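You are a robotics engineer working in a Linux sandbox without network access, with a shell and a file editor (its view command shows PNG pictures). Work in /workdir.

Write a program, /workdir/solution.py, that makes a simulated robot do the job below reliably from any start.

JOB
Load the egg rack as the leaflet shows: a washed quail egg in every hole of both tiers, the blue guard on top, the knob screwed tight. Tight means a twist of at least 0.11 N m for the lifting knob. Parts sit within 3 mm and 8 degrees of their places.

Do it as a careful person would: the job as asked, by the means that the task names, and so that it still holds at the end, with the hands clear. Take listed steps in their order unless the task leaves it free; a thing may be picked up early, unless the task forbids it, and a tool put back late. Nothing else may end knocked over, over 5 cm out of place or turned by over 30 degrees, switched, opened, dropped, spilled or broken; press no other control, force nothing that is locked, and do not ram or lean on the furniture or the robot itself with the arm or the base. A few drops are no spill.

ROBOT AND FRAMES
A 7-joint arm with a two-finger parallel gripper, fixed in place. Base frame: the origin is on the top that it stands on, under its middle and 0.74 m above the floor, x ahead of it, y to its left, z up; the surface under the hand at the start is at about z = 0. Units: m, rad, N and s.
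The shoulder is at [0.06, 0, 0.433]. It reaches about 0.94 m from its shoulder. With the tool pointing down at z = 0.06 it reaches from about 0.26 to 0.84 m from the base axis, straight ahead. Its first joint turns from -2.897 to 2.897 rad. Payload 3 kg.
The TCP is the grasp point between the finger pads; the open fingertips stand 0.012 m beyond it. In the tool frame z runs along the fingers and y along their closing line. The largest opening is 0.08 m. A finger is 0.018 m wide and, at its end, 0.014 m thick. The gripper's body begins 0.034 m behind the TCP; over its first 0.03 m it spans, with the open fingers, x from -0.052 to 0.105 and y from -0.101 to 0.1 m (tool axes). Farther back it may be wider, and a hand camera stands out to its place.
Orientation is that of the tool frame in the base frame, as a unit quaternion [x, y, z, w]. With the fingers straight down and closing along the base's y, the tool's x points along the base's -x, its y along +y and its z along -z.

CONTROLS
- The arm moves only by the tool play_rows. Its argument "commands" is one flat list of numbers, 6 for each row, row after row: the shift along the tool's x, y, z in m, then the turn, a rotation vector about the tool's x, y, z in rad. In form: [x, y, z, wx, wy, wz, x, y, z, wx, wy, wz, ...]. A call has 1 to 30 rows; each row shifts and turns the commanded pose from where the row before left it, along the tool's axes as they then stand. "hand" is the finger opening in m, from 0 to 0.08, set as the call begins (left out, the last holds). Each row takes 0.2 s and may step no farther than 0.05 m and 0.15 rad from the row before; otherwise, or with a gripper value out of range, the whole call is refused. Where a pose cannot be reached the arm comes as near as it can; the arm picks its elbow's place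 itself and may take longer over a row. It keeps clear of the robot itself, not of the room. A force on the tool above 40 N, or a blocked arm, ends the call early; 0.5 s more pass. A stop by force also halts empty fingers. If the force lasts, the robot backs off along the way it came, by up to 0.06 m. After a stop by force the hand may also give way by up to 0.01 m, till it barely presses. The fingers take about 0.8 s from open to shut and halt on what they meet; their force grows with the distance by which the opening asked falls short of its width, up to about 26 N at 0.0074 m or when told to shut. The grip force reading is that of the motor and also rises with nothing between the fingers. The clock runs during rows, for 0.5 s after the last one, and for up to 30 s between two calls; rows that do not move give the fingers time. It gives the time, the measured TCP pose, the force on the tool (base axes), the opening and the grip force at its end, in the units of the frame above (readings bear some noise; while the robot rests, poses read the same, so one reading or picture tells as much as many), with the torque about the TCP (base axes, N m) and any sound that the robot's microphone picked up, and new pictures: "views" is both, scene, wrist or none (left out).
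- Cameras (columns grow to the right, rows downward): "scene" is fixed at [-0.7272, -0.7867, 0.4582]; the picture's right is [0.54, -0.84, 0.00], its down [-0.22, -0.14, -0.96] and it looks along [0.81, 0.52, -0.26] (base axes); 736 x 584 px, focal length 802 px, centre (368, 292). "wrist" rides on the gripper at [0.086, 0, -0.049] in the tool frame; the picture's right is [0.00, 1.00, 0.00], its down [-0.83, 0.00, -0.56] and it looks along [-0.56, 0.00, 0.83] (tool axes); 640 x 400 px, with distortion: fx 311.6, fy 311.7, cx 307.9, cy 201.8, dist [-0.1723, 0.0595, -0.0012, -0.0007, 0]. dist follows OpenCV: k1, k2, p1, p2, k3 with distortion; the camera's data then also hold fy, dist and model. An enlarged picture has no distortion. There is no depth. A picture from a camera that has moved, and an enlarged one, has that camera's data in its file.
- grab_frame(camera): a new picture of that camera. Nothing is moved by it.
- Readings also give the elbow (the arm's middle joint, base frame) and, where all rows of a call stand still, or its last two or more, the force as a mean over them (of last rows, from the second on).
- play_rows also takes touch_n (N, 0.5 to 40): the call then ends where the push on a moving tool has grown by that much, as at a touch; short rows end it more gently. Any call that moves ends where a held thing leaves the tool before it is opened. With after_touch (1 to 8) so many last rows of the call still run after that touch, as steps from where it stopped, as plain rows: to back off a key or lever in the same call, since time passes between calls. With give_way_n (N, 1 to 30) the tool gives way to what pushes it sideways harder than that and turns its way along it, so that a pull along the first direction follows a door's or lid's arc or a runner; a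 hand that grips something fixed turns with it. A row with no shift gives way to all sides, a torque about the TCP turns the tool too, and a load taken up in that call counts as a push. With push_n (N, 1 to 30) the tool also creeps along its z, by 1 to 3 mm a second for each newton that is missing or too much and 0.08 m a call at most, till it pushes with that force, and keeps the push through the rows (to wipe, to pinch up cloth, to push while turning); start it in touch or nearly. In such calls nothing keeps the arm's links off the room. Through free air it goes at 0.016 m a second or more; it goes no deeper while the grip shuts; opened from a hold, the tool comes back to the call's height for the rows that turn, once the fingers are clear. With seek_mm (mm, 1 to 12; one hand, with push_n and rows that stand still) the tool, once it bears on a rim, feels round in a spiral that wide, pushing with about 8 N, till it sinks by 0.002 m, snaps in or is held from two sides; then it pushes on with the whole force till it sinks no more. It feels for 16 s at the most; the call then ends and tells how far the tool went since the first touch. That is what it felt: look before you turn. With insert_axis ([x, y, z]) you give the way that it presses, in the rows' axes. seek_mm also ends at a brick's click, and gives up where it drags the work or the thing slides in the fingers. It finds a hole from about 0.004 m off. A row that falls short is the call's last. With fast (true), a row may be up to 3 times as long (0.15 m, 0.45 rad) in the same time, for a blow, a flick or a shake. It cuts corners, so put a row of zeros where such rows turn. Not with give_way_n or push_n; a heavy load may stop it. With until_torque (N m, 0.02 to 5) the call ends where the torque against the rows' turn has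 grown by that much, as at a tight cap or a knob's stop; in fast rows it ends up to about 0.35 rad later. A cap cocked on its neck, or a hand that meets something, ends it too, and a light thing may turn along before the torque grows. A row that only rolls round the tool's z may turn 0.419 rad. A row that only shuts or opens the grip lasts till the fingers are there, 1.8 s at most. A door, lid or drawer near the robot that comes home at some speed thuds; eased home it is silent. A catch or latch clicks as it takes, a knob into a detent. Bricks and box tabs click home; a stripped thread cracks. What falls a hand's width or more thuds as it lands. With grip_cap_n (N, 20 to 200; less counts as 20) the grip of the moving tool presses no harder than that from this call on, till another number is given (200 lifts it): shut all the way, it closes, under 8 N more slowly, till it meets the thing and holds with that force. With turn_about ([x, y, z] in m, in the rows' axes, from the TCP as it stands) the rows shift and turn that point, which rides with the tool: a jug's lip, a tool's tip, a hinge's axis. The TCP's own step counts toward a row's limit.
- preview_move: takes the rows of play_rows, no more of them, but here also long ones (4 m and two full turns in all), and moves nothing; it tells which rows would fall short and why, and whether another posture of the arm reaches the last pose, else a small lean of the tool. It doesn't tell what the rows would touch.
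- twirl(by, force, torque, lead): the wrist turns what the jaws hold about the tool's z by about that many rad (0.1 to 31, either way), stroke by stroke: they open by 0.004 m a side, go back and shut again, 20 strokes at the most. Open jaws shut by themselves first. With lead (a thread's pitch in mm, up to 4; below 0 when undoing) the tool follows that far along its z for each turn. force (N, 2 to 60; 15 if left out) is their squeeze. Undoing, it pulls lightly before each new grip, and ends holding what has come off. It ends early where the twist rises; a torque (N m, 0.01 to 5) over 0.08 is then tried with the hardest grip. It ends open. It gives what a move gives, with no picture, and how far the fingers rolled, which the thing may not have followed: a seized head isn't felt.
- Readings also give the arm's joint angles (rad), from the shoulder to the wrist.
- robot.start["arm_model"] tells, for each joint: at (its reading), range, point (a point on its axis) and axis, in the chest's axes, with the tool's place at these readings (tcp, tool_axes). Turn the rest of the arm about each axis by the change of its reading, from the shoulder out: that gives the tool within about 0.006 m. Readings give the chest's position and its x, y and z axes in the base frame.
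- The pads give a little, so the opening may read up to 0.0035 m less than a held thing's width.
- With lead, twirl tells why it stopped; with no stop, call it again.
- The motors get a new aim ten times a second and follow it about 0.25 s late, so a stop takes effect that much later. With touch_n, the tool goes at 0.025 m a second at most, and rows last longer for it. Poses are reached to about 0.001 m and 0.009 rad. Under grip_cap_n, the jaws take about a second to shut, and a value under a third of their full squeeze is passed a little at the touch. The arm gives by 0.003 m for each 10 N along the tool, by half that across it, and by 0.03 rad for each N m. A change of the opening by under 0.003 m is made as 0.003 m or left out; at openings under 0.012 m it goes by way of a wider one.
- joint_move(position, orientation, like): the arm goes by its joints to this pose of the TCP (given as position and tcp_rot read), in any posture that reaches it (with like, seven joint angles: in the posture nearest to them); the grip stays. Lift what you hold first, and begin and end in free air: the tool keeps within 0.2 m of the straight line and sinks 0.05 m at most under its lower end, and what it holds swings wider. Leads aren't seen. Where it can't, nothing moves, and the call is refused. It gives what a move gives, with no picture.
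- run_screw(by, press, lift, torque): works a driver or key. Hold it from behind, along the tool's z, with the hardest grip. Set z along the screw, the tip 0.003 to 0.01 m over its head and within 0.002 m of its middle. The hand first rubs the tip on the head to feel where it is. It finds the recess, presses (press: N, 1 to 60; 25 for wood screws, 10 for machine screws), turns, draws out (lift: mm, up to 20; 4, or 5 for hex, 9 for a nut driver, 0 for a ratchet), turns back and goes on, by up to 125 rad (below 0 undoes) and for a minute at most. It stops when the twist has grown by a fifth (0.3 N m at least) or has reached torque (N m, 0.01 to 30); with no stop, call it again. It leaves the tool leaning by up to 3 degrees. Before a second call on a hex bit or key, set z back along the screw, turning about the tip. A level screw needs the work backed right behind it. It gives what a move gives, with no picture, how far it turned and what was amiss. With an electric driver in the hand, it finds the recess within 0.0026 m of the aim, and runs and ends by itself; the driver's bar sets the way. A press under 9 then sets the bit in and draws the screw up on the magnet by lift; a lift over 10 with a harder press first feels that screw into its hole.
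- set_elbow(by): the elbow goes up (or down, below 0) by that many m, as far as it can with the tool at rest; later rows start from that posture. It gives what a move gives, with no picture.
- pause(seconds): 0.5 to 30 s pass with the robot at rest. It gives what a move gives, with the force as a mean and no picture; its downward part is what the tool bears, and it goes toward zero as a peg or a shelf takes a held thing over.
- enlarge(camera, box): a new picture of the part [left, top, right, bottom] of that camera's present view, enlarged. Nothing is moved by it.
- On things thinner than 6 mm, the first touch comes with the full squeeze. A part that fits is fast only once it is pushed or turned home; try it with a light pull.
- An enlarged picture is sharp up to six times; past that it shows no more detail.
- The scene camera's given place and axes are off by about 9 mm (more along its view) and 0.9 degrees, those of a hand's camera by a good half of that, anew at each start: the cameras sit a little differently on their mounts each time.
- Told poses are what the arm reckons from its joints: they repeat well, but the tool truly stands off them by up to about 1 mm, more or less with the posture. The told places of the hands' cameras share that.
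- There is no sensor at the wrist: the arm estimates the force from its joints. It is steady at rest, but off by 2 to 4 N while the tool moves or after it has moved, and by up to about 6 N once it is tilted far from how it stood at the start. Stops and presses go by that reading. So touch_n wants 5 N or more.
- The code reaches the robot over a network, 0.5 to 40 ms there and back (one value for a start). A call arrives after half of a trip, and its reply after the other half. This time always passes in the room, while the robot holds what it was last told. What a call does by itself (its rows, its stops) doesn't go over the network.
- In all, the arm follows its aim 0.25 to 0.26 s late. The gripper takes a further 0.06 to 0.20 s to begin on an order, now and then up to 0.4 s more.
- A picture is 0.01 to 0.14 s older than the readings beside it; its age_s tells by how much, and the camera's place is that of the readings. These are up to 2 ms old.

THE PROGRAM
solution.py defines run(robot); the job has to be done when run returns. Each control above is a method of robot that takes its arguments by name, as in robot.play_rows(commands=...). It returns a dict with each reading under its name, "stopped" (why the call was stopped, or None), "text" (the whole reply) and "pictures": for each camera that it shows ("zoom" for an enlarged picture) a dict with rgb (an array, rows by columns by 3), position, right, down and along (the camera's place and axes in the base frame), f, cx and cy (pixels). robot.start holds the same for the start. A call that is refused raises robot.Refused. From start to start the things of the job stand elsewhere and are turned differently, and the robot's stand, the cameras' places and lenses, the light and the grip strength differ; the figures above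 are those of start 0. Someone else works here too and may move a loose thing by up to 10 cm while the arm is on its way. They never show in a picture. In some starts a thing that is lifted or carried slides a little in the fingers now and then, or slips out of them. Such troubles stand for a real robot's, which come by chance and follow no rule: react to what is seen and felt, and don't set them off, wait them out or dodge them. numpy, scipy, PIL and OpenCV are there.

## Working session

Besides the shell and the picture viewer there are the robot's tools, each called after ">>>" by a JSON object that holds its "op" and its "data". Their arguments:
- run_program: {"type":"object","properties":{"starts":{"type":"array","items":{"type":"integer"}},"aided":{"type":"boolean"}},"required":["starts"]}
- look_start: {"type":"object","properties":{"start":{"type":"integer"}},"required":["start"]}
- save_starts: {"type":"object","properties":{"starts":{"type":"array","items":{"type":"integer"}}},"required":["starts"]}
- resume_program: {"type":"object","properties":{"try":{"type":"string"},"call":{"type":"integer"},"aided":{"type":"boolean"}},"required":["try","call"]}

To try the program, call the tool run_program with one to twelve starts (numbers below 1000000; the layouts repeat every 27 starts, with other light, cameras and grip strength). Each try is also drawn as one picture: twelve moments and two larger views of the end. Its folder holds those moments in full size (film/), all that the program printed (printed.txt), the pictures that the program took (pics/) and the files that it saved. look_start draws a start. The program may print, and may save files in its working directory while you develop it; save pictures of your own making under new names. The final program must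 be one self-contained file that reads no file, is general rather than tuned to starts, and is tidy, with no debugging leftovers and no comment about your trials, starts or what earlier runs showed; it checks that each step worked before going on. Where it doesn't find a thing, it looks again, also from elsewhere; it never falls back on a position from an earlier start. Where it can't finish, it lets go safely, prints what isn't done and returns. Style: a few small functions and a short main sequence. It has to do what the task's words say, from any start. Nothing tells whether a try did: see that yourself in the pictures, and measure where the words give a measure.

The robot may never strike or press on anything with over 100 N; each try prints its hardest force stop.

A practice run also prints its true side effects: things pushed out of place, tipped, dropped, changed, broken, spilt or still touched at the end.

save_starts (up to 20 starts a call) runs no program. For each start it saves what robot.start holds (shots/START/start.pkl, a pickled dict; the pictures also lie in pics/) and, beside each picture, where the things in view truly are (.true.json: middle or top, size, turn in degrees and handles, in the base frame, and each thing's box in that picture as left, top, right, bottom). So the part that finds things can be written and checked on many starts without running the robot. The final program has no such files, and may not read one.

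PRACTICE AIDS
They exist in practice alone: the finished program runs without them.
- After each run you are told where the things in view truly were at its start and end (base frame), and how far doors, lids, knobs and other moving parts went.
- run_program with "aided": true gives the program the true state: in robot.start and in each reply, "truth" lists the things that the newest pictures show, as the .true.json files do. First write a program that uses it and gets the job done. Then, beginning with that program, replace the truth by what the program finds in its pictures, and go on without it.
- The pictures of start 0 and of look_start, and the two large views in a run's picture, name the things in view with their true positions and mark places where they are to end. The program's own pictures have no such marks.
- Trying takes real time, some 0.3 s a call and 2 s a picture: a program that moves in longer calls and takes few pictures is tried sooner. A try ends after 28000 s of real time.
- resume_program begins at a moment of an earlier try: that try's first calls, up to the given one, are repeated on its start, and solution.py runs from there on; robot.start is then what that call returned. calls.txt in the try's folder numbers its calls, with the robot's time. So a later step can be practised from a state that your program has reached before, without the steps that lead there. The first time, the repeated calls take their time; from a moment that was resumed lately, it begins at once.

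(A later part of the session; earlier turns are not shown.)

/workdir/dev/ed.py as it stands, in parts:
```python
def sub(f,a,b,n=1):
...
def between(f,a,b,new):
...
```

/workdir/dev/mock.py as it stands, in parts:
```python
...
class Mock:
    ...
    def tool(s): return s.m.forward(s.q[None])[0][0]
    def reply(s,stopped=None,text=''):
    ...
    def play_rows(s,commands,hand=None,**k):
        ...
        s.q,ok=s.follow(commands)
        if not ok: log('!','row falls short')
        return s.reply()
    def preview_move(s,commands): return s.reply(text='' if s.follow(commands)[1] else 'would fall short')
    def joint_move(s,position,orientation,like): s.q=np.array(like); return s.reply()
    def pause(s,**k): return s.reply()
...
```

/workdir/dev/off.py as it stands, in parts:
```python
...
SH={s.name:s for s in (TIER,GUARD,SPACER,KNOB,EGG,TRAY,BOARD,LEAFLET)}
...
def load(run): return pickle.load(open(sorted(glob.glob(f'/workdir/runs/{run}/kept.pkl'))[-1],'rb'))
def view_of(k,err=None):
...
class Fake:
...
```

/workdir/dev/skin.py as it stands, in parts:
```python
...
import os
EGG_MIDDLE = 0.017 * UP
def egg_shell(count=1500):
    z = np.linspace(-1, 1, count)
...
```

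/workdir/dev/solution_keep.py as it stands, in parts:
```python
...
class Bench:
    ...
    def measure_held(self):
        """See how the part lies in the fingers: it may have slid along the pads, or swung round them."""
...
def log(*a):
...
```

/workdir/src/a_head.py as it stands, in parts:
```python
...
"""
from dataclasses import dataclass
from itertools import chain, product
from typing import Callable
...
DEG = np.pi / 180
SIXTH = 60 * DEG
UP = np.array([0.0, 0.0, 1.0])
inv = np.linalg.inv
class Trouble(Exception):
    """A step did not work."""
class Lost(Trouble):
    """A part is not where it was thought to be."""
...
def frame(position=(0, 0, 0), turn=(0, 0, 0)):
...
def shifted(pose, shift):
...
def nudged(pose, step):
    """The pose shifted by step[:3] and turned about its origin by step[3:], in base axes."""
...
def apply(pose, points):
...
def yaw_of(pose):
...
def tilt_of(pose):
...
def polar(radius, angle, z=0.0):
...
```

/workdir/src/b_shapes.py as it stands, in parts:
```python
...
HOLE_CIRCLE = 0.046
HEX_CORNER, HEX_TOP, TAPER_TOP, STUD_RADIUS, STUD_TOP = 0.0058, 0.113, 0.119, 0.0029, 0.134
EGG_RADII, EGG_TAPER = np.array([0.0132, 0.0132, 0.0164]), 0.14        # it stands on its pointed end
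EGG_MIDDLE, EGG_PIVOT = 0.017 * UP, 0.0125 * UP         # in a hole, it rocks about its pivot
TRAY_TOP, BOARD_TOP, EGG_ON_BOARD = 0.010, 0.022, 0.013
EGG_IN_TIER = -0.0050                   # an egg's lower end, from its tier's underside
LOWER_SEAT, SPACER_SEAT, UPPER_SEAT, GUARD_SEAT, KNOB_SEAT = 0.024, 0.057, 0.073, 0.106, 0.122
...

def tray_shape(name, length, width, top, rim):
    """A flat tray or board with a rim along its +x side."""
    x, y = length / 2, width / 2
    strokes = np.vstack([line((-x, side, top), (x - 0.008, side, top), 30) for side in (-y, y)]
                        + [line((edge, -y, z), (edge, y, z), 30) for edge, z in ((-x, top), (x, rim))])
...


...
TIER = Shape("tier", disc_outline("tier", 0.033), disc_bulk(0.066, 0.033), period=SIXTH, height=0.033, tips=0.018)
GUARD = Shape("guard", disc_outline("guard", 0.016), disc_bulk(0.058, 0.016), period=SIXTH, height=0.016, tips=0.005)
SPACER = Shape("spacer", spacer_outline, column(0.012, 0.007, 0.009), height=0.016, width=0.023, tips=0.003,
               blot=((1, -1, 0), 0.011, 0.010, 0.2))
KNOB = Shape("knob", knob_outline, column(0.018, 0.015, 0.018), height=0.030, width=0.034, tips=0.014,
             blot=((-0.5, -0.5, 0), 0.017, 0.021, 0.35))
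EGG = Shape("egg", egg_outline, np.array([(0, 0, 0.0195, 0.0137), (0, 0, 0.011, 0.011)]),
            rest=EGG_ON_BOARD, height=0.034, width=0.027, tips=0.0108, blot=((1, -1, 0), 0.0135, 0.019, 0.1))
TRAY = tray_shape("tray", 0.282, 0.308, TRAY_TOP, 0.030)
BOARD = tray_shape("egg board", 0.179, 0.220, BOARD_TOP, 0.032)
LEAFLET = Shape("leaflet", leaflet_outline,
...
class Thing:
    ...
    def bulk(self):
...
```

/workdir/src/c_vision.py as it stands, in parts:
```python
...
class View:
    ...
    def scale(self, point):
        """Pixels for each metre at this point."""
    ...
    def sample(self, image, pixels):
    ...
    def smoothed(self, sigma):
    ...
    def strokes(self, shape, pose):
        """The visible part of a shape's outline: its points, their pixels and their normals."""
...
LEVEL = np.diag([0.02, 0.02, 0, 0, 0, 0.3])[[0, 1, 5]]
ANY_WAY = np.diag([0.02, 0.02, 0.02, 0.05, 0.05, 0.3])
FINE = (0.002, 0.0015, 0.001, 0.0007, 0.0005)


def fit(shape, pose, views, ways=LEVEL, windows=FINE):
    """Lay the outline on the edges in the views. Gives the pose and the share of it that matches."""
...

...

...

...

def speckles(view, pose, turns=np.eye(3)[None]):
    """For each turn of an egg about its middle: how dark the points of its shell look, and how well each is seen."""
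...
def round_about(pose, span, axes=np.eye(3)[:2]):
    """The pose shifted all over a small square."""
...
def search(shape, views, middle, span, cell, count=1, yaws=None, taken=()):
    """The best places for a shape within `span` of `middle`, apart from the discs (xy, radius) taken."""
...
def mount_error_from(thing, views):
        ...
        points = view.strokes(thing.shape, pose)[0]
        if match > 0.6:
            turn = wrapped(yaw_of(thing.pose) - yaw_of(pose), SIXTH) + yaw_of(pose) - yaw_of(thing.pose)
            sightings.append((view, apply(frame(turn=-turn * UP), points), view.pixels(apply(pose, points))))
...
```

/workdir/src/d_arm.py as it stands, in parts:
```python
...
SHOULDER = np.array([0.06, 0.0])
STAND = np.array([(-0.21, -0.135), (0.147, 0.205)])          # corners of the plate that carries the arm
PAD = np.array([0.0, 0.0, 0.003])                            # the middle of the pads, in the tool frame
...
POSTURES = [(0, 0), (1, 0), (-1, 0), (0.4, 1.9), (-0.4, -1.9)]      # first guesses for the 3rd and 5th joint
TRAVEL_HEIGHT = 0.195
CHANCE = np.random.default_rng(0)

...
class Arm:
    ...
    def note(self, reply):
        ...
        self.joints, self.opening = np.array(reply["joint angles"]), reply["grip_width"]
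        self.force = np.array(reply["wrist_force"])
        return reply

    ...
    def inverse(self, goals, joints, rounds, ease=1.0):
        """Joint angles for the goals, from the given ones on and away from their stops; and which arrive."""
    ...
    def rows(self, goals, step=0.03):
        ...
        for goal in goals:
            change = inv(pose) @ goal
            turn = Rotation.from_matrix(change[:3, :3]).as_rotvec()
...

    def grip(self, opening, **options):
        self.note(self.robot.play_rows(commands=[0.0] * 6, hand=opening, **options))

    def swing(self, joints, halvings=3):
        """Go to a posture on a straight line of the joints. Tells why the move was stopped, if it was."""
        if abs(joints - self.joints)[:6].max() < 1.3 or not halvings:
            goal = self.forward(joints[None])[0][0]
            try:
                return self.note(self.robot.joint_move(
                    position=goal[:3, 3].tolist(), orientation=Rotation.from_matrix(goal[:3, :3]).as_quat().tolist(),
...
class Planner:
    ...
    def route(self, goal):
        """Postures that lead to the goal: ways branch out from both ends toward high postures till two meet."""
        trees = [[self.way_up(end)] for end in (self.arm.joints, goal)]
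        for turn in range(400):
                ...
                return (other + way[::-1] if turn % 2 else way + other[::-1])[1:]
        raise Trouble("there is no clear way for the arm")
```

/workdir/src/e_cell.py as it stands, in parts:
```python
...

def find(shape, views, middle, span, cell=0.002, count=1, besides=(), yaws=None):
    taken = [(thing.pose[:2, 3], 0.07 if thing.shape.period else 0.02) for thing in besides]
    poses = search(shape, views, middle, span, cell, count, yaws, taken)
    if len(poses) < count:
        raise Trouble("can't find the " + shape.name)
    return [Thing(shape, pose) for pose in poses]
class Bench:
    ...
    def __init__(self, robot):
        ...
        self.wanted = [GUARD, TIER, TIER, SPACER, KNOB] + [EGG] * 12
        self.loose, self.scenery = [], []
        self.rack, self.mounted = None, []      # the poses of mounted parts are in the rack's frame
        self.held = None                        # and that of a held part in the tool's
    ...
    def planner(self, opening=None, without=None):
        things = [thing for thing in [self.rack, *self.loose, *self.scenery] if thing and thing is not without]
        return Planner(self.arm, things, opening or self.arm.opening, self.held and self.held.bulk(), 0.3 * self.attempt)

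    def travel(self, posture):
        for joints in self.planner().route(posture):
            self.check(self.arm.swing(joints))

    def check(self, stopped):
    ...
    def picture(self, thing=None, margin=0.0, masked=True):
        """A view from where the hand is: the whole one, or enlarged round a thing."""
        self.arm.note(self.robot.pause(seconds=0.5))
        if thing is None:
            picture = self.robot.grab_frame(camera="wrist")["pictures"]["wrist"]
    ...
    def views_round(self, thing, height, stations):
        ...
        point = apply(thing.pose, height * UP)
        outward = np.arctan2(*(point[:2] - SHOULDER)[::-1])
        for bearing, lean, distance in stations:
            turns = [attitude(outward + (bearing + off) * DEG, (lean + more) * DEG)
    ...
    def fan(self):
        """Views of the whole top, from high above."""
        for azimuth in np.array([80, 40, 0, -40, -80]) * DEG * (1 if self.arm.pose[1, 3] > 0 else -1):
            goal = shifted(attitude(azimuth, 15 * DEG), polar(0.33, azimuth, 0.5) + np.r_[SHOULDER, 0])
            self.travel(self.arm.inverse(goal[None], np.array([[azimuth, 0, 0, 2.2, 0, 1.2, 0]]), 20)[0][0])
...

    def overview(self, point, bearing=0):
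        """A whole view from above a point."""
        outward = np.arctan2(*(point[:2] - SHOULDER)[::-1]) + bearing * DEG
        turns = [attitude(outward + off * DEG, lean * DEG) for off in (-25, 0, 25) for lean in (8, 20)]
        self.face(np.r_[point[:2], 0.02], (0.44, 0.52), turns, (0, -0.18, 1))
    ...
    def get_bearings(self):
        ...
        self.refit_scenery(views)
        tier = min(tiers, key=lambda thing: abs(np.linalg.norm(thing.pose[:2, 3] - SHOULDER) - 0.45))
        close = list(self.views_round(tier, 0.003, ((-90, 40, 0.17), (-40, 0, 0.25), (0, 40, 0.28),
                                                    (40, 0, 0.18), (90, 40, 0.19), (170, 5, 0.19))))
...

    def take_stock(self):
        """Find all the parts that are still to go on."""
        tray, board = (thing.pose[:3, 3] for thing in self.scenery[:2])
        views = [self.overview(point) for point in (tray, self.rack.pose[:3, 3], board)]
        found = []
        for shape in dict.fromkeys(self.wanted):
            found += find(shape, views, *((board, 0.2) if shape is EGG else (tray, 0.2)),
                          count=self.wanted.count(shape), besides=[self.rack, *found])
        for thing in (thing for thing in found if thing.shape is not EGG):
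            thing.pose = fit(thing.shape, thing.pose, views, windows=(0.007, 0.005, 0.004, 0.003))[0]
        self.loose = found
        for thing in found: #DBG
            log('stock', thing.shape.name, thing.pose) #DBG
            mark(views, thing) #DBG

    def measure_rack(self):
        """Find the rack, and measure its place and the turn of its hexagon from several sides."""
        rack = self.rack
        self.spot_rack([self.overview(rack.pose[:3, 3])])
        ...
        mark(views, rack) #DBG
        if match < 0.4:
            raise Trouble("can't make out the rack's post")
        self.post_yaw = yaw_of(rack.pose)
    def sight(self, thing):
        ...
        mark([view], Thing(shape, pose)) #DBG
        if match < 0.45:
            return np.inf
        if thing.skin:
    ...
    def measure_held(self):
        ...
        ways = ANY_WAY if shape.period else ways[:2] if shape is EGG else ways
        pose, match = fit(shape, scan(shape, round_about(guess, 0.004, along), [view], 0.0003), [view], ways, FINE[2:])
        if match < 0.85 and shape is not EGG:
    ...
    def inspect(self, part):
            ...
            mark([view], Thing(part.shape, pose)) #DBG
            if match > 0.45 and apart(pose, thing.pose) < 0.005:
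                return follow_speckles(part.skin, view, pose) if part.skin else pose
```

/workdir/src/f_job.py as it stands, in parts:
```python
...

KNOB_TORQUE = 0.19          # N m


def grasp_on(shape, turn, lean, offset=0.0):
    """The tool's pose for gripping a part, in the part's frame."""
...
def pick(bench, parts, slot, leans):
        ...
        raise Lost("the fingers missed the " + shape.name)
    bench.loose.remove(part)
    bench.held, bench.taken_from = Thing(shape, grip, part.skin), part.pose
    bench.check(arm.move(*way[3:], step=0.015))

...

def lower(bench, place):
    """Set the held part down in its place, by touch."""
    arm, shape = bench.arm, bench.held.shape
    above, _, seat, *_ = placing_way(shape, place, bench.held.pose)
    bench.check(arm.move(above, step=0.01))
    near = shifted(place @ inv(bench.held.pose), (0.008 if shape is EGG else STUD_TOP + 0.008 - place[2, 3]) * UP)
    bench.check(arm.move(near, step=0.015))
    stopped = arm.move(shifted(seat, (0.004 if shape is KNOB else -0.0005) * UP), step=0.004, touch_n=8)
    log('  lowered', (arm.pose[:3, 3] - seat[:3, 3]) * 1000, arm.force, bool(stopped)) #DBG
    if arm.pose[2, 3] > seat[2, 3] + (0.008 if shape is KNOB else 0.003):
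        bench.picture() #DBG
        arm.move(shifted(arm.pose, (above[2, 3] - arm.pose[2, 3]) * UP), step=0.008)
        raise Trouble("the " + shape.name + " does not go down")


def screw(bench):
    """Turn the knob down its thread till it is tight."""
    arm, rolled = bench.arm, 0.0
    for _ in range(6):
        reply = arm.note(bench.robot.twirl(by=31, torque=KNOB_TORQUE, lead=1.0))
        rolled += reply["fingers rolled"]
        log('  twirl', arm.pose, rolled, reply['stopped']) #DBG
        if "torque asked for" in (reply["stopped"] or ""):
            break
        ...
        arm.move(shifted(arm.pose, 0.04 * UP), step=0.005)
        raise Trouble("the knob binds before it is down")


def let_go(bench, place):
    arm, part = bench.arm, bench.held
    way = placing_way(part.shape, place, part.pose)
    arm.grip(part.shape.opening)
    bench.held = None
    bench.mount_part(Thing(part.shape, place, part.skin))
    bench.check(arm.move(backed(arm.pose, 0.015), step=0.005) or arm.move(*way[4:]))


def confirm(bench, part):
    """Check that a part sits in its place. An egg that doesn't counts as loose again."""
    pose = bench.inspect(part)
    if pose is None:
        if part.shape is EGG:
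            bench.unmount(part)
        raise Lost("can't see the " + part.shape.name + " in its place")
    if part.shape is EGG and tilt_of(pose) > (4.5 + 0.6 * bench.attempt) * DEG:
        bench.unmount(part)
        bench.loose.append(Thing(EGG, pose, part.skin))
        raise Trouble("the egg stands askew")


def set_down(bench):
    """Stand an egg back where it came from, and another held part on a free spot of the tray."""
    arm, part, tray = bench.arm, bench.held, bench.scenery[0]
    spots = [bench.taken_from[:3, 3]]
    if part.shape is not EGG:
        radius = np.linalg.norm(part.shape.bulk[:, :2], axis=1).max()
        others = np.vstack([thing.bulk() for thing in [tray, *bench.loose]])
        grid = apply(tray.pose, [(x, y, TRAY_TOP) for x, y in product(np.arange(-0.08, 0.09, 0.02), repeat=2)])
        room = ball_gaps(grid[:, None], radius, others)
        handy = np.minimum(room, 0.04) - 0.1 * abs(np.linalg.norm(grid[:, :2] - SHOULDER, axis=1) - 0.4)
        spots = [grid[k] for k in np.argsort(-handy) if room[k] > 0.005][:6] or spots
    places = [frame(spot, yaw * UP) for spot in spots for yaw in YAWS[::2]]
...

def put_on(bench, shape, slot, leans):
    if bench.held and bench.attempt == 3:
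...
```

```bash
cd /workdir; rm -rf src_018; cp -r src src_018; cat dev/ed.py; cat > /tmp/e.py <<'E'
exec(open('/workdir/dev/ed.py').read())
A,B,C,D,E_,F=('src/'+n for n in('a_head.py','b_shapes.py','c_vision.py','d_arm.py','e_cell.py','f_job.py'))
sub(A,"from dataclasses import dataclass\n","from collections import Counter\nfrom contextlib import suppress\nfrom dataclasses import dataclass\n")
sub(B,"EGG_MIDDLE, EGG_PIVOT = 0.017 * UP, 0.0125 * UP         # in a hole, it rocks about its pivot\n","EGG_MIDDLE = 0.017 * UP\n")
between(C,"def fit(shape","def speckles(",'''def matches(shape, poses, view, blur=0.0003):
    """For each pose, how well the outline runs along the edges in the view: about 0.2 by chance, 1 at best."""
    image = view.smoothed(blur * view.scale(poses[0][:3, 3]))
    slopes = cv2.Sobel(image, -1, 1, 0), cv2.Sobel(image, -1, 0, 1)
    faint = 4 * np.median(np.sum(slopes[0] ** 2 + slopes[1] ** 2, 2)) + 1e-6
    scores = np.zeros(len(poses))
    for k, pose in enumerate(poses):
        _, pixels, normals = view.strokes(shape, pose)
        if len(pixels):
            x, y = (view.sample(slope, pixels[:, None])[:, 0] for slope in slopes)
            across = np.sum((x * normals[:, :1] + y * normals[:, 1:]) ** 2, 1)
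            scores[k] = np.sum(across / (np.sum(x * x + y * y, 1) + faint)) / (len(pixels) + 10)
    return scores


def scan(shape, poses, views, blur):
    """Of the poses, the one that matches the views best."""
    return poses[np.argmax(sum(matches(shape, poses, view, blur) for view in views))]


def fit(shape, pose, views, ways=LEVEL, windows=FINE):
    """Lay the outline on the edges in the views. Gives the pose, and its match in the worst of them."""
    ways = ways * [1, 1, 1, 1, 1, shape.period > 0]
    guess, step = pose, np.zeros(len(ways))
    for window in windows:
        edges = [(view, *view.edges(shape, pose, window)) for view in views]

        def misses(step):
            moved = nudged(guess, step @ ways)
            return np.concatenate([np.sum((view.pixels(apply(moved, points)) - pixels) * normals, 1) * weight / reach
                                   for view, points, pixels, normals, weight, reach in edges] + [0.1 * step])

        step = least_squares(misses, step, loss="cauchy", f_scale=0.2, max_nfev=8).x
        pose = nudged(guess, step @ ways)
    return pose, min(matches(shape, [pose], view)[0] for view in views)


def best_of(fits):
    return max(fits, key=lambda result: result[1])


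''')
sub(C,"FINE = (0.002, 0.0015, 0.001, 0.0007, 0.0005)\n","FINE = (0.002, 0.0015, 0.001, 0.0007, 0.0005)\nFAIR_MATCH = 0.45\n")
sub(C,"        if match > 0.6:\n","        log('  calib view', match) #DBG\n        if match > FAIR_MATCH:\n")
sub(D,'''till two meet."""
        trees''','''till two meet."""
        trees''')
sub(D,'''        raise Trouble("there is no clear way for the arm")\n''','''        return []\n''')
E
python3 /tmp/e.py; sed -n '/^def matches/,/^def speckles/p' src/c_vision.py | tail -8
```

```text
def sub(f,a,b,n=1):
    f='/workdir/src/'+f; s=open(f).read(); assert s.count(a)>=1,(f,a); assert n!=1 or s.count(a)==1,(f,a,s.count(a)); open(f,'w').write(s.replace(a,b))
def between(f,a,b,new):
    f='/workdir/src/'+f; s=open(f).read(); assert s.count(a)==1,(f,a,s.count(a)); i=s.index(a); j=s.index(b,i+1) if b else len(s); open(f,'w').write(s[:i]+new+s[j:])Traceback (most recent call last):
  File "/tmp/e.py", line 3, in <module>
    sub(A,"from dataclasses import dataclass\n","from collections import Counter\nfrom contextlib import suppress\nfrom dataclasses import dataclass\n")
    ~~~^^^^^^^^^^^^^^^^^^^^^^^^^^^^^^^^^^^^^^^^^^^^^^^^^^^^^^^^^^^^^^^^^^^^^^^^^^^^^^^^^^^^^^^^^^^^^^^^^^^^^^^^^^^^^^^^^^^^^^^^^^^^^^^^^^^^^^^^^^^^^^^^^
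  File "<string>", line 2, in sub
FileNotFoundError: [Errno 2] No such file or directory: '/workdir/src/src/a_head.py'
```

```bash
cd /workdir; sed -i "s#'src/'+n#n#" /tmp/e.py; python3 /tmp/e.py; cat > /tmp/e2.py <<'E'
exec(open('/workdir/dev/ed.py').read())
A,B,C,D,E_,F='a_head.py','b_shapes.py','c_vision.py','d_arm.py','e_cell.py','f_job.py'
sub(D,'''    def grip(self, opening, **options):
        self.note(self.robot.play_rows(commands=[0.0] * 6, hand=opening, **options))
''','''    def grip(self, opening, **options):
        self.note(self.robot.play_rows(commands=[0.0] * 6, hand=opening, **options))

    def rest(self):
        self.note(self.robot.pause(seconds=0.5))

    def rise(self):
        return self.move(shifted(self.pose, max(0.0, SAFE_HEIGHT - self.pose[2, 3]) * UP), step=0.015)
''')
sub(D,"TRAVEL_HEIGHT = 0.195\n","TRAVEL_HEIGHT, SAFE_HEIGHT = 0.195, 0.33\n")
sub(D,'''        self.force = np.array(reply["wrist_force"])\n''','''        self.force = np.array(reply["wrist_force"]) #DBG\n''')
sub(E_,'''        raise Trouble("can't find the " + shape.name)''','''        raise Lost("can't find the " + shape.name)''')
between(E_,"def find(","    if len(poses) < count",'''def find(shape, views, middle, span, cell=0.002, count=1, besides=(), yaws=None, taken=()):
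    taken = [*taken] + [(thing.pose[:2, 3], 0.07 if thing.shape.period else 0.02) for thing in besides]
    poses = search(shape, views, middle, span, cell, count, yaws, taken)
''')
sub(E_,'''        self.loose, self.scenery = [], []
''','''        self.scenery = []                       # the tray, the egg board, the leaflet and the wall
        self.loose, self.stocked = [], False
''')
sub(E_,'''        return Planner(self.arm, things, opening or self.arm.opening, self.held and self.held.bulk(), 0.3 * self.attempt)

    def travel(self, posture):
        for joints in self.planner().route(posture):
            self.check(self.arm.swing(joints))
''','''        load = self.held and self.held.bulk()
        return Planner(self.arm, things, opening or self.arm.opening, load, 0.3 * min(self.attempt, 5))

    def aside(self, most):
        """An angle by which later attempts look from elsewhere."""
        return CHANCE.uniform(-most, most) * (self.attempt > 0)

    def travel(self, posture):
        route = self.planner().route(posture)
        if not route:
            self.check(self.arm.rise())
            route = self.planner().route(posture)
        if not route:
            raise Trouble("there is no clear way for the arm")
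        for joints in route:
            self.check(self.arm.swing(joints))
''')
sub(E_,"        self.arm.note(self.robot.pause(seconds=0.5))\n","        self.arm.rest()\n")
sub(E_,'''        for azimuth in np.array([80, 40, 0, -40, -80]) * DEG * (1 if self.arm.pose[1, 3] > 0 else -1):
''','''        self.check(self.arm.move(shifted(self.arm.pose, (0.42 - self.arm.pose[2, 3]) * UP)))
        for azimuth in (np.array([80, 40, 0, -40, -80]) + self.aside(20)) * DEG * np.copysign(1, self.arm.pose[1, 3]):
''')
sub(E_,'''    def overview(self, point, bearing=0):
        """A whole view from above a point."""
        outward = np.arctan2(*(point[:2] - SHOULDER)[::-1]) + bearing * DEG
''','''    def overview(self, point):
        """A whole view from above a point."""
        outward = np.arctan2(*(point[:2] - SHOULDER)[::-1]) + self.aside(40) * DEG
''')
sub(E_,'''        outward = np.arctan2(*(point[:2] - SHOULDER)[::-1])
        for bearing, lean, distance in stations:''','''        outward = np.arctan2(*(point[:2] - SHOULDER)[::-1]) + self.aside(25) * DEG
        for bearing, lean, distance in stations:''')
sub(E_,'''        tier = min(tiers, key=lambda thing: abs(np.linalg.norm(thing.pose[:2, 3] - SHOULDER) - 0.45))
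''','''        tiers.sort(key=lambda thing: abs(np.linalg.norm(thing.pose[:2, 3] - SHOULDER) - 0.45))
        tier = tiers[self.attempt % 2]
''')
between(E_,"    def take_stock(self):","        for thing in found: #DBG",'''    def take_stock(self):
        """Find all the parts that are still to go on. Later attempts search the top round the tray, too."""
        tray, board, _, wall = (thing.pose for thing in self.scenery)
        views = [self.overview(pose[:3, 3]) for pose in (tray, self.rack.pose, board)]
        span, taken = 0.2, []
        if self.attempt > 1:
            views += self.fan()
            span, taken = 0.45, [(apply(wall, (20, 0, 0))[:2], 20), (STAND.mean(0), 0.22)]
        found = []
        for shape in dict.fromkeys(self.wanted):
            where = (board[:3, 3], 0.2) if shape is EGG else (tray[:3, 3], span)
            found += find(shape, views, *where, count=self.wanted.count(shape), besides=[self.rack, *found],
                          taken=() if shape is EGG else taken)
        for thing in (thing for thing in found if thing.shape is not EGG):
            thing.pose[2, 3] *= np.all(abs(apply(inv(tray), thing.pose[:3, 3])[:2]) < TRAY_SIZE / 2)
            thing.pose = fit(thing.shape, thing.pose, views, windows=(0.007, 0.005, 0.004, 0.003))[0]
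        self.loose, self.stocked = found, True
''')
sub(B,'''def tray_shape(name, length, width, top, rim):''','''def tray_shape(name, size, top, rim):''')
sub(B,'''    x, y = length / 2, width / 2\n''','''    x, y = size / 2\n''')
sub(B,'''TRAY = tray_shape("tray", 0.282, 0.308, TRAY_TOP, 0.030)
BOARD = tray_shape("egg board", 0.179, 0.220, BOARD_TOP, 0.032)''','''TRAY = tray_shape("tray", TRAY_SIZE, TRAY_TOP, 0.030)
BOARD = tray_shape("egg board", BOARD_SIZE, BOARD_TOP, 0.032)''')
sub(B,"TRAY_TOP, BOARD_TOP,","TRAY_SIZE, BOARD_SIZE = np.array([(0.282, 0.308), (0.179, 0.220)])\nTRAY_TOP, BOARD_TOP,")
sub(E_,'''        if match < 0.4:
            raise Trouble("can't make out the rack's post")''','''        if match < FAIR_MATCH:
            raise Trouble("can't make out the rack's post")''')
sub(E_,"        if match < 0.45:\n","        if match < FAIR_MATCH:\n")
between(E_,"        pose, match = fit(shape, scan(shape, round_about(guess, 0.004, along)","        change = inv",'''        guesses = [scan(shape, round_about(guess, 0.004, along), [view], 0.0003)]
        if shape is not EGG:
            guesses.append(scan(shape, [
                shifted(view.tool @ frame(PAD, (0, swing, 0)) @ frame(-PAD) @ self.held.pose,
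                        slide * UP + drift * np.cross(across, UP))
                for swing in np.arange(-18, 19, 3) * DEG for slide in np.arange(-0.016, 0.004, 0.0015)
                for drift in np.arange(-0.004, 0.005, 0.002)], [view], 0.0005))
        fits = [fit(shape, guess, [view], ways, windows) for guess, windows in zip(guesses, (FINE[2:], FINE))]
        pose, match = fits[0] if fits[0][1] > fits[-1][1] - 0.02 else fits[-1]
        log('  fits', *[f[1] for f in fits]) #DBG
''')
sub(E_,"        if match < 0.4:\n            raise Trouble(\"can't make out the \" + shape","        if match < FAIR_MATCH:\n            raise Trouble(\"can't make out the \" + shape")
sub(E_,"            if match > 0.45 and apart","            if match > FAIR_MATCH and apart")

sub(F,'''    bench.loose.remove(part)
    bench.held, bench.taken_from = Thing(shape, grip, part.skin), part.pose
''','''    if part in bench.loose:
        bench.loose.remove(part)
        bench.taken_from = part.pose
    bench.held = Thing(shape, grip, part.skin)
''')
between(F,"def lower(","def screw(",'''def lower(bench, place):
    """Set the held part down in its place. Where it can be pressed home, it has to be felt to bear."""
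    arm, shape = bench.arm, bench.held.shape
    above, _, seat, *_ = placing_way(shape, place, bench.held.pose)
    home = place @ inv(bench.held.pose)
    near = shifted(home, (0.008 if shape is EGG else STUD_TOP + 0.008 - place[2, 3]) * UP)
    bench.check(arm.move(above, step=0.01) or arm.move(near, step=0.015))
    press = 0.0005 if shape is EGG or seat[2, 3] > home[2, 3] + 0.001 else 0.0045
    seat = shifted(seat, THREAD_LENGTH * UP * (shape is KNOB))
    for _ in range(1 if shape is EGG else 2):
        stopped = arm.move(shifted(seat, -press * UP), step=0.004, touch_n=8) #DBG
        log('  lowered', (arm.pose[:3, 3] - seat[:3, 3]) * 1000, arm.force, bool(stopped)) #DBG
        #FIN arm.move(shifted(seat, -press * UP), step=0.004, touch_n=8)
        if shape is KNOB and arm.pose[2, 3] > seat[2, 3] + 0.003:
            arm.note(bench.robot.play_rows(commands=[0.0] * 30, push_n=8, seek_mm=2))
        if abs(arm.pose[2, 3] - seat[2, 3]) < 0.003:
            return
    bench.picture() #DBG
    arm.move(shifted(arm.pose, (above[2, 3] - arm.pose[2, 3]) * UP), step=0.008)
    raise Trouble("the " + shape.name + " does not come to rest in its place")


''')
sub(F,'''        raise Trouble("the knob binds before it is down")
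''','''        raise Trouble("the knob binds before it is down")
    bench.rack.pose[:2, 3] = arm.pose[:2, 3]        # the rack goes along with the knob a little
''')
sub(F,"KNOB_TORQUE = 0.19          # N m\n","KNOB_TORQUE = 0.19          # N m\nTHREAD_LENGTH = 0.0053      # the knob meets its thread this far above its seat\nATTEMPTS = 8\n")
between(F,"def let_go(","def set_down(",'''def let_go(bench, place):
    arm, part = bench.arm, bench.held
    way = placing_way(part.shape, place, inv(arm.pose) @ place)
    arm.grip(part.shape.opening)
    bench.held = None
    bench.mount_part(Thing(part.shape, place, part.skin))
    bench.check(arm.move(way[3], step=0.005) or arm.move(*way[4:]))


def confirm(bench, part):
    """Check that a part sits in its place, and give its pose. One that doesn't is wanted again."""
    pose = bench.inspect(part)
    if pose is None:
        with suppress(Trouble):
            bench.measure_rack()
        pose = bench.inspect(part)
    if pose is None:
        bench.unmount(part)
        raise Lost("can't see the " + part.shape.name + " in its place")
    return pose


def take_out(bench, egg, pose, leans):
    """Lift an egg out of its hole again."""
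    bench.unmount(egg)
    try:
        pick(bench, [Thing(EGG, pose, egg.skin)], egg.pose[:3, 3], leans)
    finally:
        if not bench.held:
            bench.mount_part(Thing(EGG, bench.rack.pose @ egg.pose, egg.skin))


''')
between(F,"def put_on(",None,'''def fetch(bench, shape, slot, leans):
    """Have a part of this shape in the hand, in a grip that will do."""
    if bench.held and bench.attempt in (3, 6):
        set_down(bench)
    if not bench.held:
        if not bench.stocked:
            bench.take_stock()
        pick(bench, [part for part in bench.loose if part.shape is shape], slot, leans)
    if shape is KNOB and (tilt_of(bench.held.pose) > 0.1 or abs(bench.held.pose[0, 3]) > 0.003):
        set_down(bench)
        pick(bench, bench.loose[-1:], slot, (0,))


def put_on(bench, shape, slot, leans):
    """Bring a part to its slot of the rack. The hand leans by one of these angles (degrees), at best the first."""
    if not bench.in_slot(slot):
        fetch(bench, shape, slot, leans)
        place = bring(bench, slot)
        lower(bench, place)
        if shape is KNOB:
            screw(bench)
            place = frame(apply(bench.rack.pose, slot))
        let_go(bench, place)
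    part = bench.in_slot(slot)
    pose = confirm(bench, part)
    if shape is EGG and tilt_of(pose) > (3.5 + 0.5 * bench.attempt) * DEG:
        take_out(bench, part, pose, leans)
        raise Trouble("the egg stood askew")


def recover(bench, trouble):
    """Note what a trouble means: a part may have left the fingers, or not be where it was."""
    arm = bench.arm
    arm.rest()
    bench.picture() #DBG
    dropped = bench.held and abs(arm.opening - bench.held.shape.width + 0.001) > 0.006
    if dropped:
        bench.held = None
    if dropped or isinstance(trouble, Lost):
        bench.stocked = False
    if not bench.held and arm.opening < 0.03:
        arm.grip(0.035)


def persist(bench, step, *arguments):
    """Do a step, and try again where it doesn't work."""
    for bench.attempt in range(ATTEMPTS):
        try:
            return step(bench, *arguments)
        except (Trouble, bench.robot.Refused) as trouble:
            log('TROUBLE', str(trouble)) #DBG
            recover(bench, trouble)
            reason = str(trouble)
    raise Trouble(reason)


def fill_tier(bench, level, leans):
    outward = np.arctan2(*(bench.rack.pose[:2, 3] - SHOULDER)[::-1])
    nearest = round((outward - yaw_of(bench.rack.pose)) / SIXTH) + 3
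    for hole in nearest + np.array([0, 1, -1, 2, -2, 3]):
        persist(bench, put_on, EGG, polar(HOLE_CIRCLE, hole * SIXTH, level + EGG_IN_TIER), leans)


def stand_back(bench):
    """Put down what the hand still holds, and take the hand out of the way."""
    if bench.held:
        set_down(bench)
    if bench.rack:
        bench.overview(bench.rack.pose[:3, 3])


def run(robot):
    bench = Bench(robot)
    try:
        persist(bench, Bench.get_bearings)
        persist(bench, Bench.take_stock)
        persist(bench, make_room)
        persist(bench, put_on, TIER, LOWER_SEAT * UP, (45, 0))
        fill_tier(bench, LOWER_SEAT, (10, 20, 30, 45))
        persist(bench, put_on, SPACER, SPACER_SEAT * UP, (45, 15, 0))
        persist(bench, put_on, TIER, UPPER_SEAT * UP, (45, 0))
        fill_tier(bench, UPPER_SEAT, (0, 10, 20, 30, 45))
        persist(bench, put_on, GUARD, GUARD_SEAT * UP, (0,))
        persist(bench, put_on, KNOB, KNOB_SEAT * UP, (0, 40))
        print("The rack is loaded and its knob is tight.")
    except Trouble as trouble:
        missing = Counter(shape.name for shape in bench.wanted)
        print(f"Not finished: {trouble}. Still to go on:", ", ".join(f"{n} x {name}" for name, n in missing.items()))
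    try:
        persist(bench, stand_back)
    except Trouble as trouble:
        print(f"The hand is not clear: {trouble}.")
''')
E
python3 /tmp/e2.py; cat build.sh; cat dev/mockall.sh dev/layouts.txt
```

```text
#!/bin/bash
# build.sh [final]
cd /workdir
if [ "$1" = final ]; then cat src/[a-f]_*.py | grep -v '#DBG$' > solution.py; else cat src/[a-f]_*.py src/z_debug.py > solution.py; fi
python3 -c "import ast;ast.parse(open('solution.py').read())"; wc -l solution.py
#!/bin/bash
export OMP_NUM_THREADS=1; cd /workdir
printf '%s\n' ${@:-$(cat dev/layouts.txt)} | xargs -P2 -n1 sh -c 'python3 dev/mock.py $0 2>&1 | tail -14 > /tmp/mock_$0.txt; cat /tmp/mock_$0.txt'
011_start0 011_start1 011_start2 011_start5 011_start6 011_start7 009_start3 009_start20
015_start10 015_start9 015_start4 015_start11 015_start3
```

```bash
cd /workdir; cat > /tmp/e3.py <<'E'
exec(open('/workdir/dev/ed.py').read())
A,B,C,D,E_,F='a_head.py','b_shapes.py','c_vision.py','d_arm.py','e_cell.py','f_job.py'
sub(F,'''        stopped = arm.move(shifted(seat, -press * UP), step=0.004, touch_n=8) #DBG
        log('  lowered', (arm.pose[:3, 3] - seat[:3, 3]) * 1000, arm.force, bool(stopped)) #DBG
        #FIN arm.move(shifted(seat, -press * UP), step=0.004, touch_n=8)
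''','''        arm.move(shifted(seat, -press * UP), step=0.004, touch_n=8)
        log('  lowered', shape.name, (arm.pose[:3, 3] - seat[:3, 3]) * 1000, arm.force) #DBG
''')
sub(E_,"        if self.attempt > 1:\n","        if self.attempt in (2, 4, 6):\n")
sub(E_,"Later attempts search the top round the tray, too.","Some later attempts search round the tray, too.")
s=open('/workdir/dev/mock.py').read()
s=s.replace('''        if not ok: log('!','row falls short')
''','''        if not ok: log('!','row falls short')
        if s.held and k.get('touch_n')==8 and min(abs((s.tool()@s.held[1])[2,3]+0.0045-z) for z in(.024,.057,.073,.106,.1273))<0.001:
            s.q=s.m.inverse(shifted(s.tool(),0.0043*UP)[None],s.q[None],8,0)[0][0]
''')
open('/workdir/dev/mock.py','w').write(s)
E
python3 /tmp/e3.py; ./build.sh; echo "018_start22 018_start15 018_start16 018_start20 018_start12" >> dev/layouts.txt; time dev/mockall.sh 018_start22 018_start15 011_start0 011_start5
```

```text
1437 solution.py
    room (316.5 -136.5 0.0 y0.0 t0.0) [30.31 -17.50 0.00] 0.19 [0.92 0.57 -0.79 2.71 -0.41 0.56 -0.52]
    TROUBLE the egg does not come to rest in its place
    TROUBLE the egg does not come to rest in its place
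    TROUBLE the egg does not come to rest in its place
    TROUBLE the egg does not come to rest in its place
    TROUBLE the egg does not come to rest in its place
    TROUBLE the egg does not come to rest in its place
    TROUBLE the egg does not come to rest in its place
    TROUBLE the egg does not come to rest in its place
Not finished: the egg does not come to rest in its place. Still to go on: 1 x guard, 1 x tier, 1 x spacer, 1 x knob, 11 x egg
018_start15 calls 331 12s t0.8/45 e1.4/20 e1.0/10 e1.6/20 e2.1/10
    TROUBLE the egg does not come to rest in its place
    TROUBLE the egg does not come to rest in its place
    TROUBLE the egg does not come to rest in its place
    TROUBLE the egg does not come to rest in its place
    TROUBLE the egg does not come to rest in its place
    TROUBLE the egg does not come to rest in its place
    TROUBLE the egg does not come to rest in its place
    TROUBLE the egg does not come to rest in its place
    TROUBLE the egg does not come to rest in its place
    TROUBLE the egg does not come to rest in its place
    TROUBLE the egg does not come to rest in its place
    TROUBLE the egg does not come to rest in its place
The rack is loaded and its knob is tight.
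018_start22 calls 986 37s t0.9/45 e1.5/20 e1.7/20 e1.4/20 e1.1/10 e0.9/10 e1.2/10 e1.0/10 e1.5/10 e1.9/10 s1.2/45 t0.6/45 e1.9/20 e1.8/20 e2.3/10 e1.5/20 e1.4/10 e2.0/10 e1.4/10 e2.0/10 e2.6/20 g1.1/0 k0.7/0
    TROUBLE the egg does not come to rest in its place
    TROUBLE the egg does not come to rest in its place
    TROUBLE the egg does not come to rest in its place
    TROUBLE the egg does not come to rest in its place
    TROUBLE the egg does not come to rest in its place
    TROUBLE the egg does not come to rest in its place
    TROUBLE the egg does not come to rest in its place
    TROUBLE the egg does not come to rest in its place
    TROUBLE the egg does not come to rest in its place
    TROUBLE the egg does not come to rest in its place
    TROUBLE the egg does not come to rest in its place
    TROUBLE the egg does not come to rest in its place
The rack is loaded and its knob is tight.
011_start0 calls 948 36s t0.8/45 e1.6/10 e1.8/20 e1.1/10 e1.3/20 e0.9/10 e0.9/10 e1.2/20 e1.5/10 s1.3/45 t0.8/45 e1.9/20 e1.5/10 e2.1/20 e1.8/20 e1.4/10 e1.5/10 e1.4/10 e1.9/20 e2.0/0 e2.3/0 g1.1/0 k0.8/0
    TROUBLE the egg does not come to rest in its place
    TROUBLE the egg does not come to rest in its place
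    TROUBLE the egg does not come to rest in its place
    TROUBLE the egg does not come to rest in its place
    TROUBLE the egg does not come to rest in its place
    TROUBLE the egg does not come to rest in its place
    TROUBLE the egg does not come to rest in its place
    TROUBLE the egg does not come to rest in its place
    TROUBLE the egg does not come to rest in its place
    TROUBLE the egg does not come to rest in its place
    TROUBLE the egg does not come to rest in its place
    TROUBLE the egg does not come to rest in its place
The rack is loaded and its knob is tight.
011_start5 calls 835 35s t0.8/45 e1.7/20 e1.0/20 e1.3/20 e1.6/20 e0.9/10 e1.0/10 e1.6/10 e1.3/20 e1.5/10 s1.2/45 t0.4/45 e2.2/20 e1.6/10 e2.1/10 e2.1/20 e1.2/10 e1.6/10 e2.1/10 g1.3/0 k0.7/0
real	1m12.522s
user	2m0.591s
sys	0m0.691s
```

```bash
cd /workdir; sed -i "s/if s.held and k.get('touch_n')==8 and min/if s.held and s.held[0][0]!='egg' and k.get('touch_n')==8 and min/" dev/mock.py; dev/mockall.sh 018_start15 011_start5; cat > /tmp/h.py <<'E'
exec(open('/workdir/dev/off.py').read())
# re-run measure_held on kept pictures of slides
import re
for run in sorted(glob.glob('/workdir/runs/01[58]*')):
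    K=pickle.load(open(run+'/kept.pkl','rb')); L=open(run+'/log.txt').read()
    for g in re.finditer(r'held (tier|guard|spacer|knob) shift \[(\S+) (\S+) (\S+)\].*?match (\S+).*?pic (\d+)',L):
        if max(abs(float(g[i])) for i in(2,3,4))<1.3: continue
        k=K['kept'][int(g[6])]; b=Bench(Fake(K['start'])); b.arm.pose=k['tool']; b.held=Thing(SH[g[1]],k['held'][1]); b.picture=lambda *a,**kw:view_of(k)
        print(run[14:],g[0][:60],g[5]); t=time.time()
        try: b.measure_held()
        except Trouble as e: print(e)
        print('%.1fs'%(time.time()-t))
E
python3 /tmp/h.py | cut -c1-150
```

```text
The rack is loaded and its knob is tight.
011_start5 calls 505 25s t0.8/45 e1.7/20 e1.0/20 e1.6/20 e0.9/10 e1.0/10 e1.5/10 s1.2/45 t0.4/45 e2.2/20 e1.6/10 e2.0/20 e1.5/10 e1.6/10 e2.1/10 g1.3/0 k0.7/0
    room (316.5 -136.5 0.0 y0.0 t0.0) [30.31 -17.50 0.00] 0.19 [0.92 0.57 -0.79 2.71 -0.41 0.56 -0.52]
The rack is loaded and its knob is tight.
018_start15 calls 534 25s t0.8/45 e1.4/20 e1.0/10 e1.4/20 e0.9/10 e0.9/10 e1.5/10 s2.1/15 t0.4/45 e1.8/20 e1.5/10 e1.9/20 e1.4/10 e1.2/10 e1.8/0 g1.1/0 k0.7/0
015_start0 held guard shift [0.17 -0.46 -2.83] turn [0.07 -0.58 -0.08]  0.95
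  fits 0.87 0.87
held guard shift [0.17 -0.46 -2.83] turn [0.07 -0.58 -0.08] match 0.87 width 80.00
0.6s
015_start10 held tier shift [0.04 0.68 -7.39] turn [0.01 -1.46 -0.44] ma 0.95
  fits 0.74 0.77
held tier shift [0.04 0.48 -7.19] turn [0.01 -1.46 -0.44] match 0.77 width 80.10
0.6s
018_start10 held guard shift [-0.74 -0.40 -7.23] turn [0.46 1.24 -0.36]  0.98
  fits 0.31 0.88
held guard shift [-0.74 -0.40 -7.13] turn [0.46 1.24 -0.36] match 0.88 width 80.10
0.6s
018_start13 held guard shift [-0.22 0.18 -1.38] turn [-0.01 -0.00 0.04]  0.97
  fits 0.89 0.89
held guard shift [-0.22 0.18 -1.27] turn [-0.01 0.02 0.04] match 0.89 width 80.00
0.6s
018_start16 held spacer shift [-0.97 -0.01 -4.20] turn [0.01 2.55 -0.01] 0.98
  fits 0.81 0.81
held spacer shift [-0.97 -0.01 -4.20] turn [0.01 2.55 -0.01] match 0.81 width 80.00
0.4s
```

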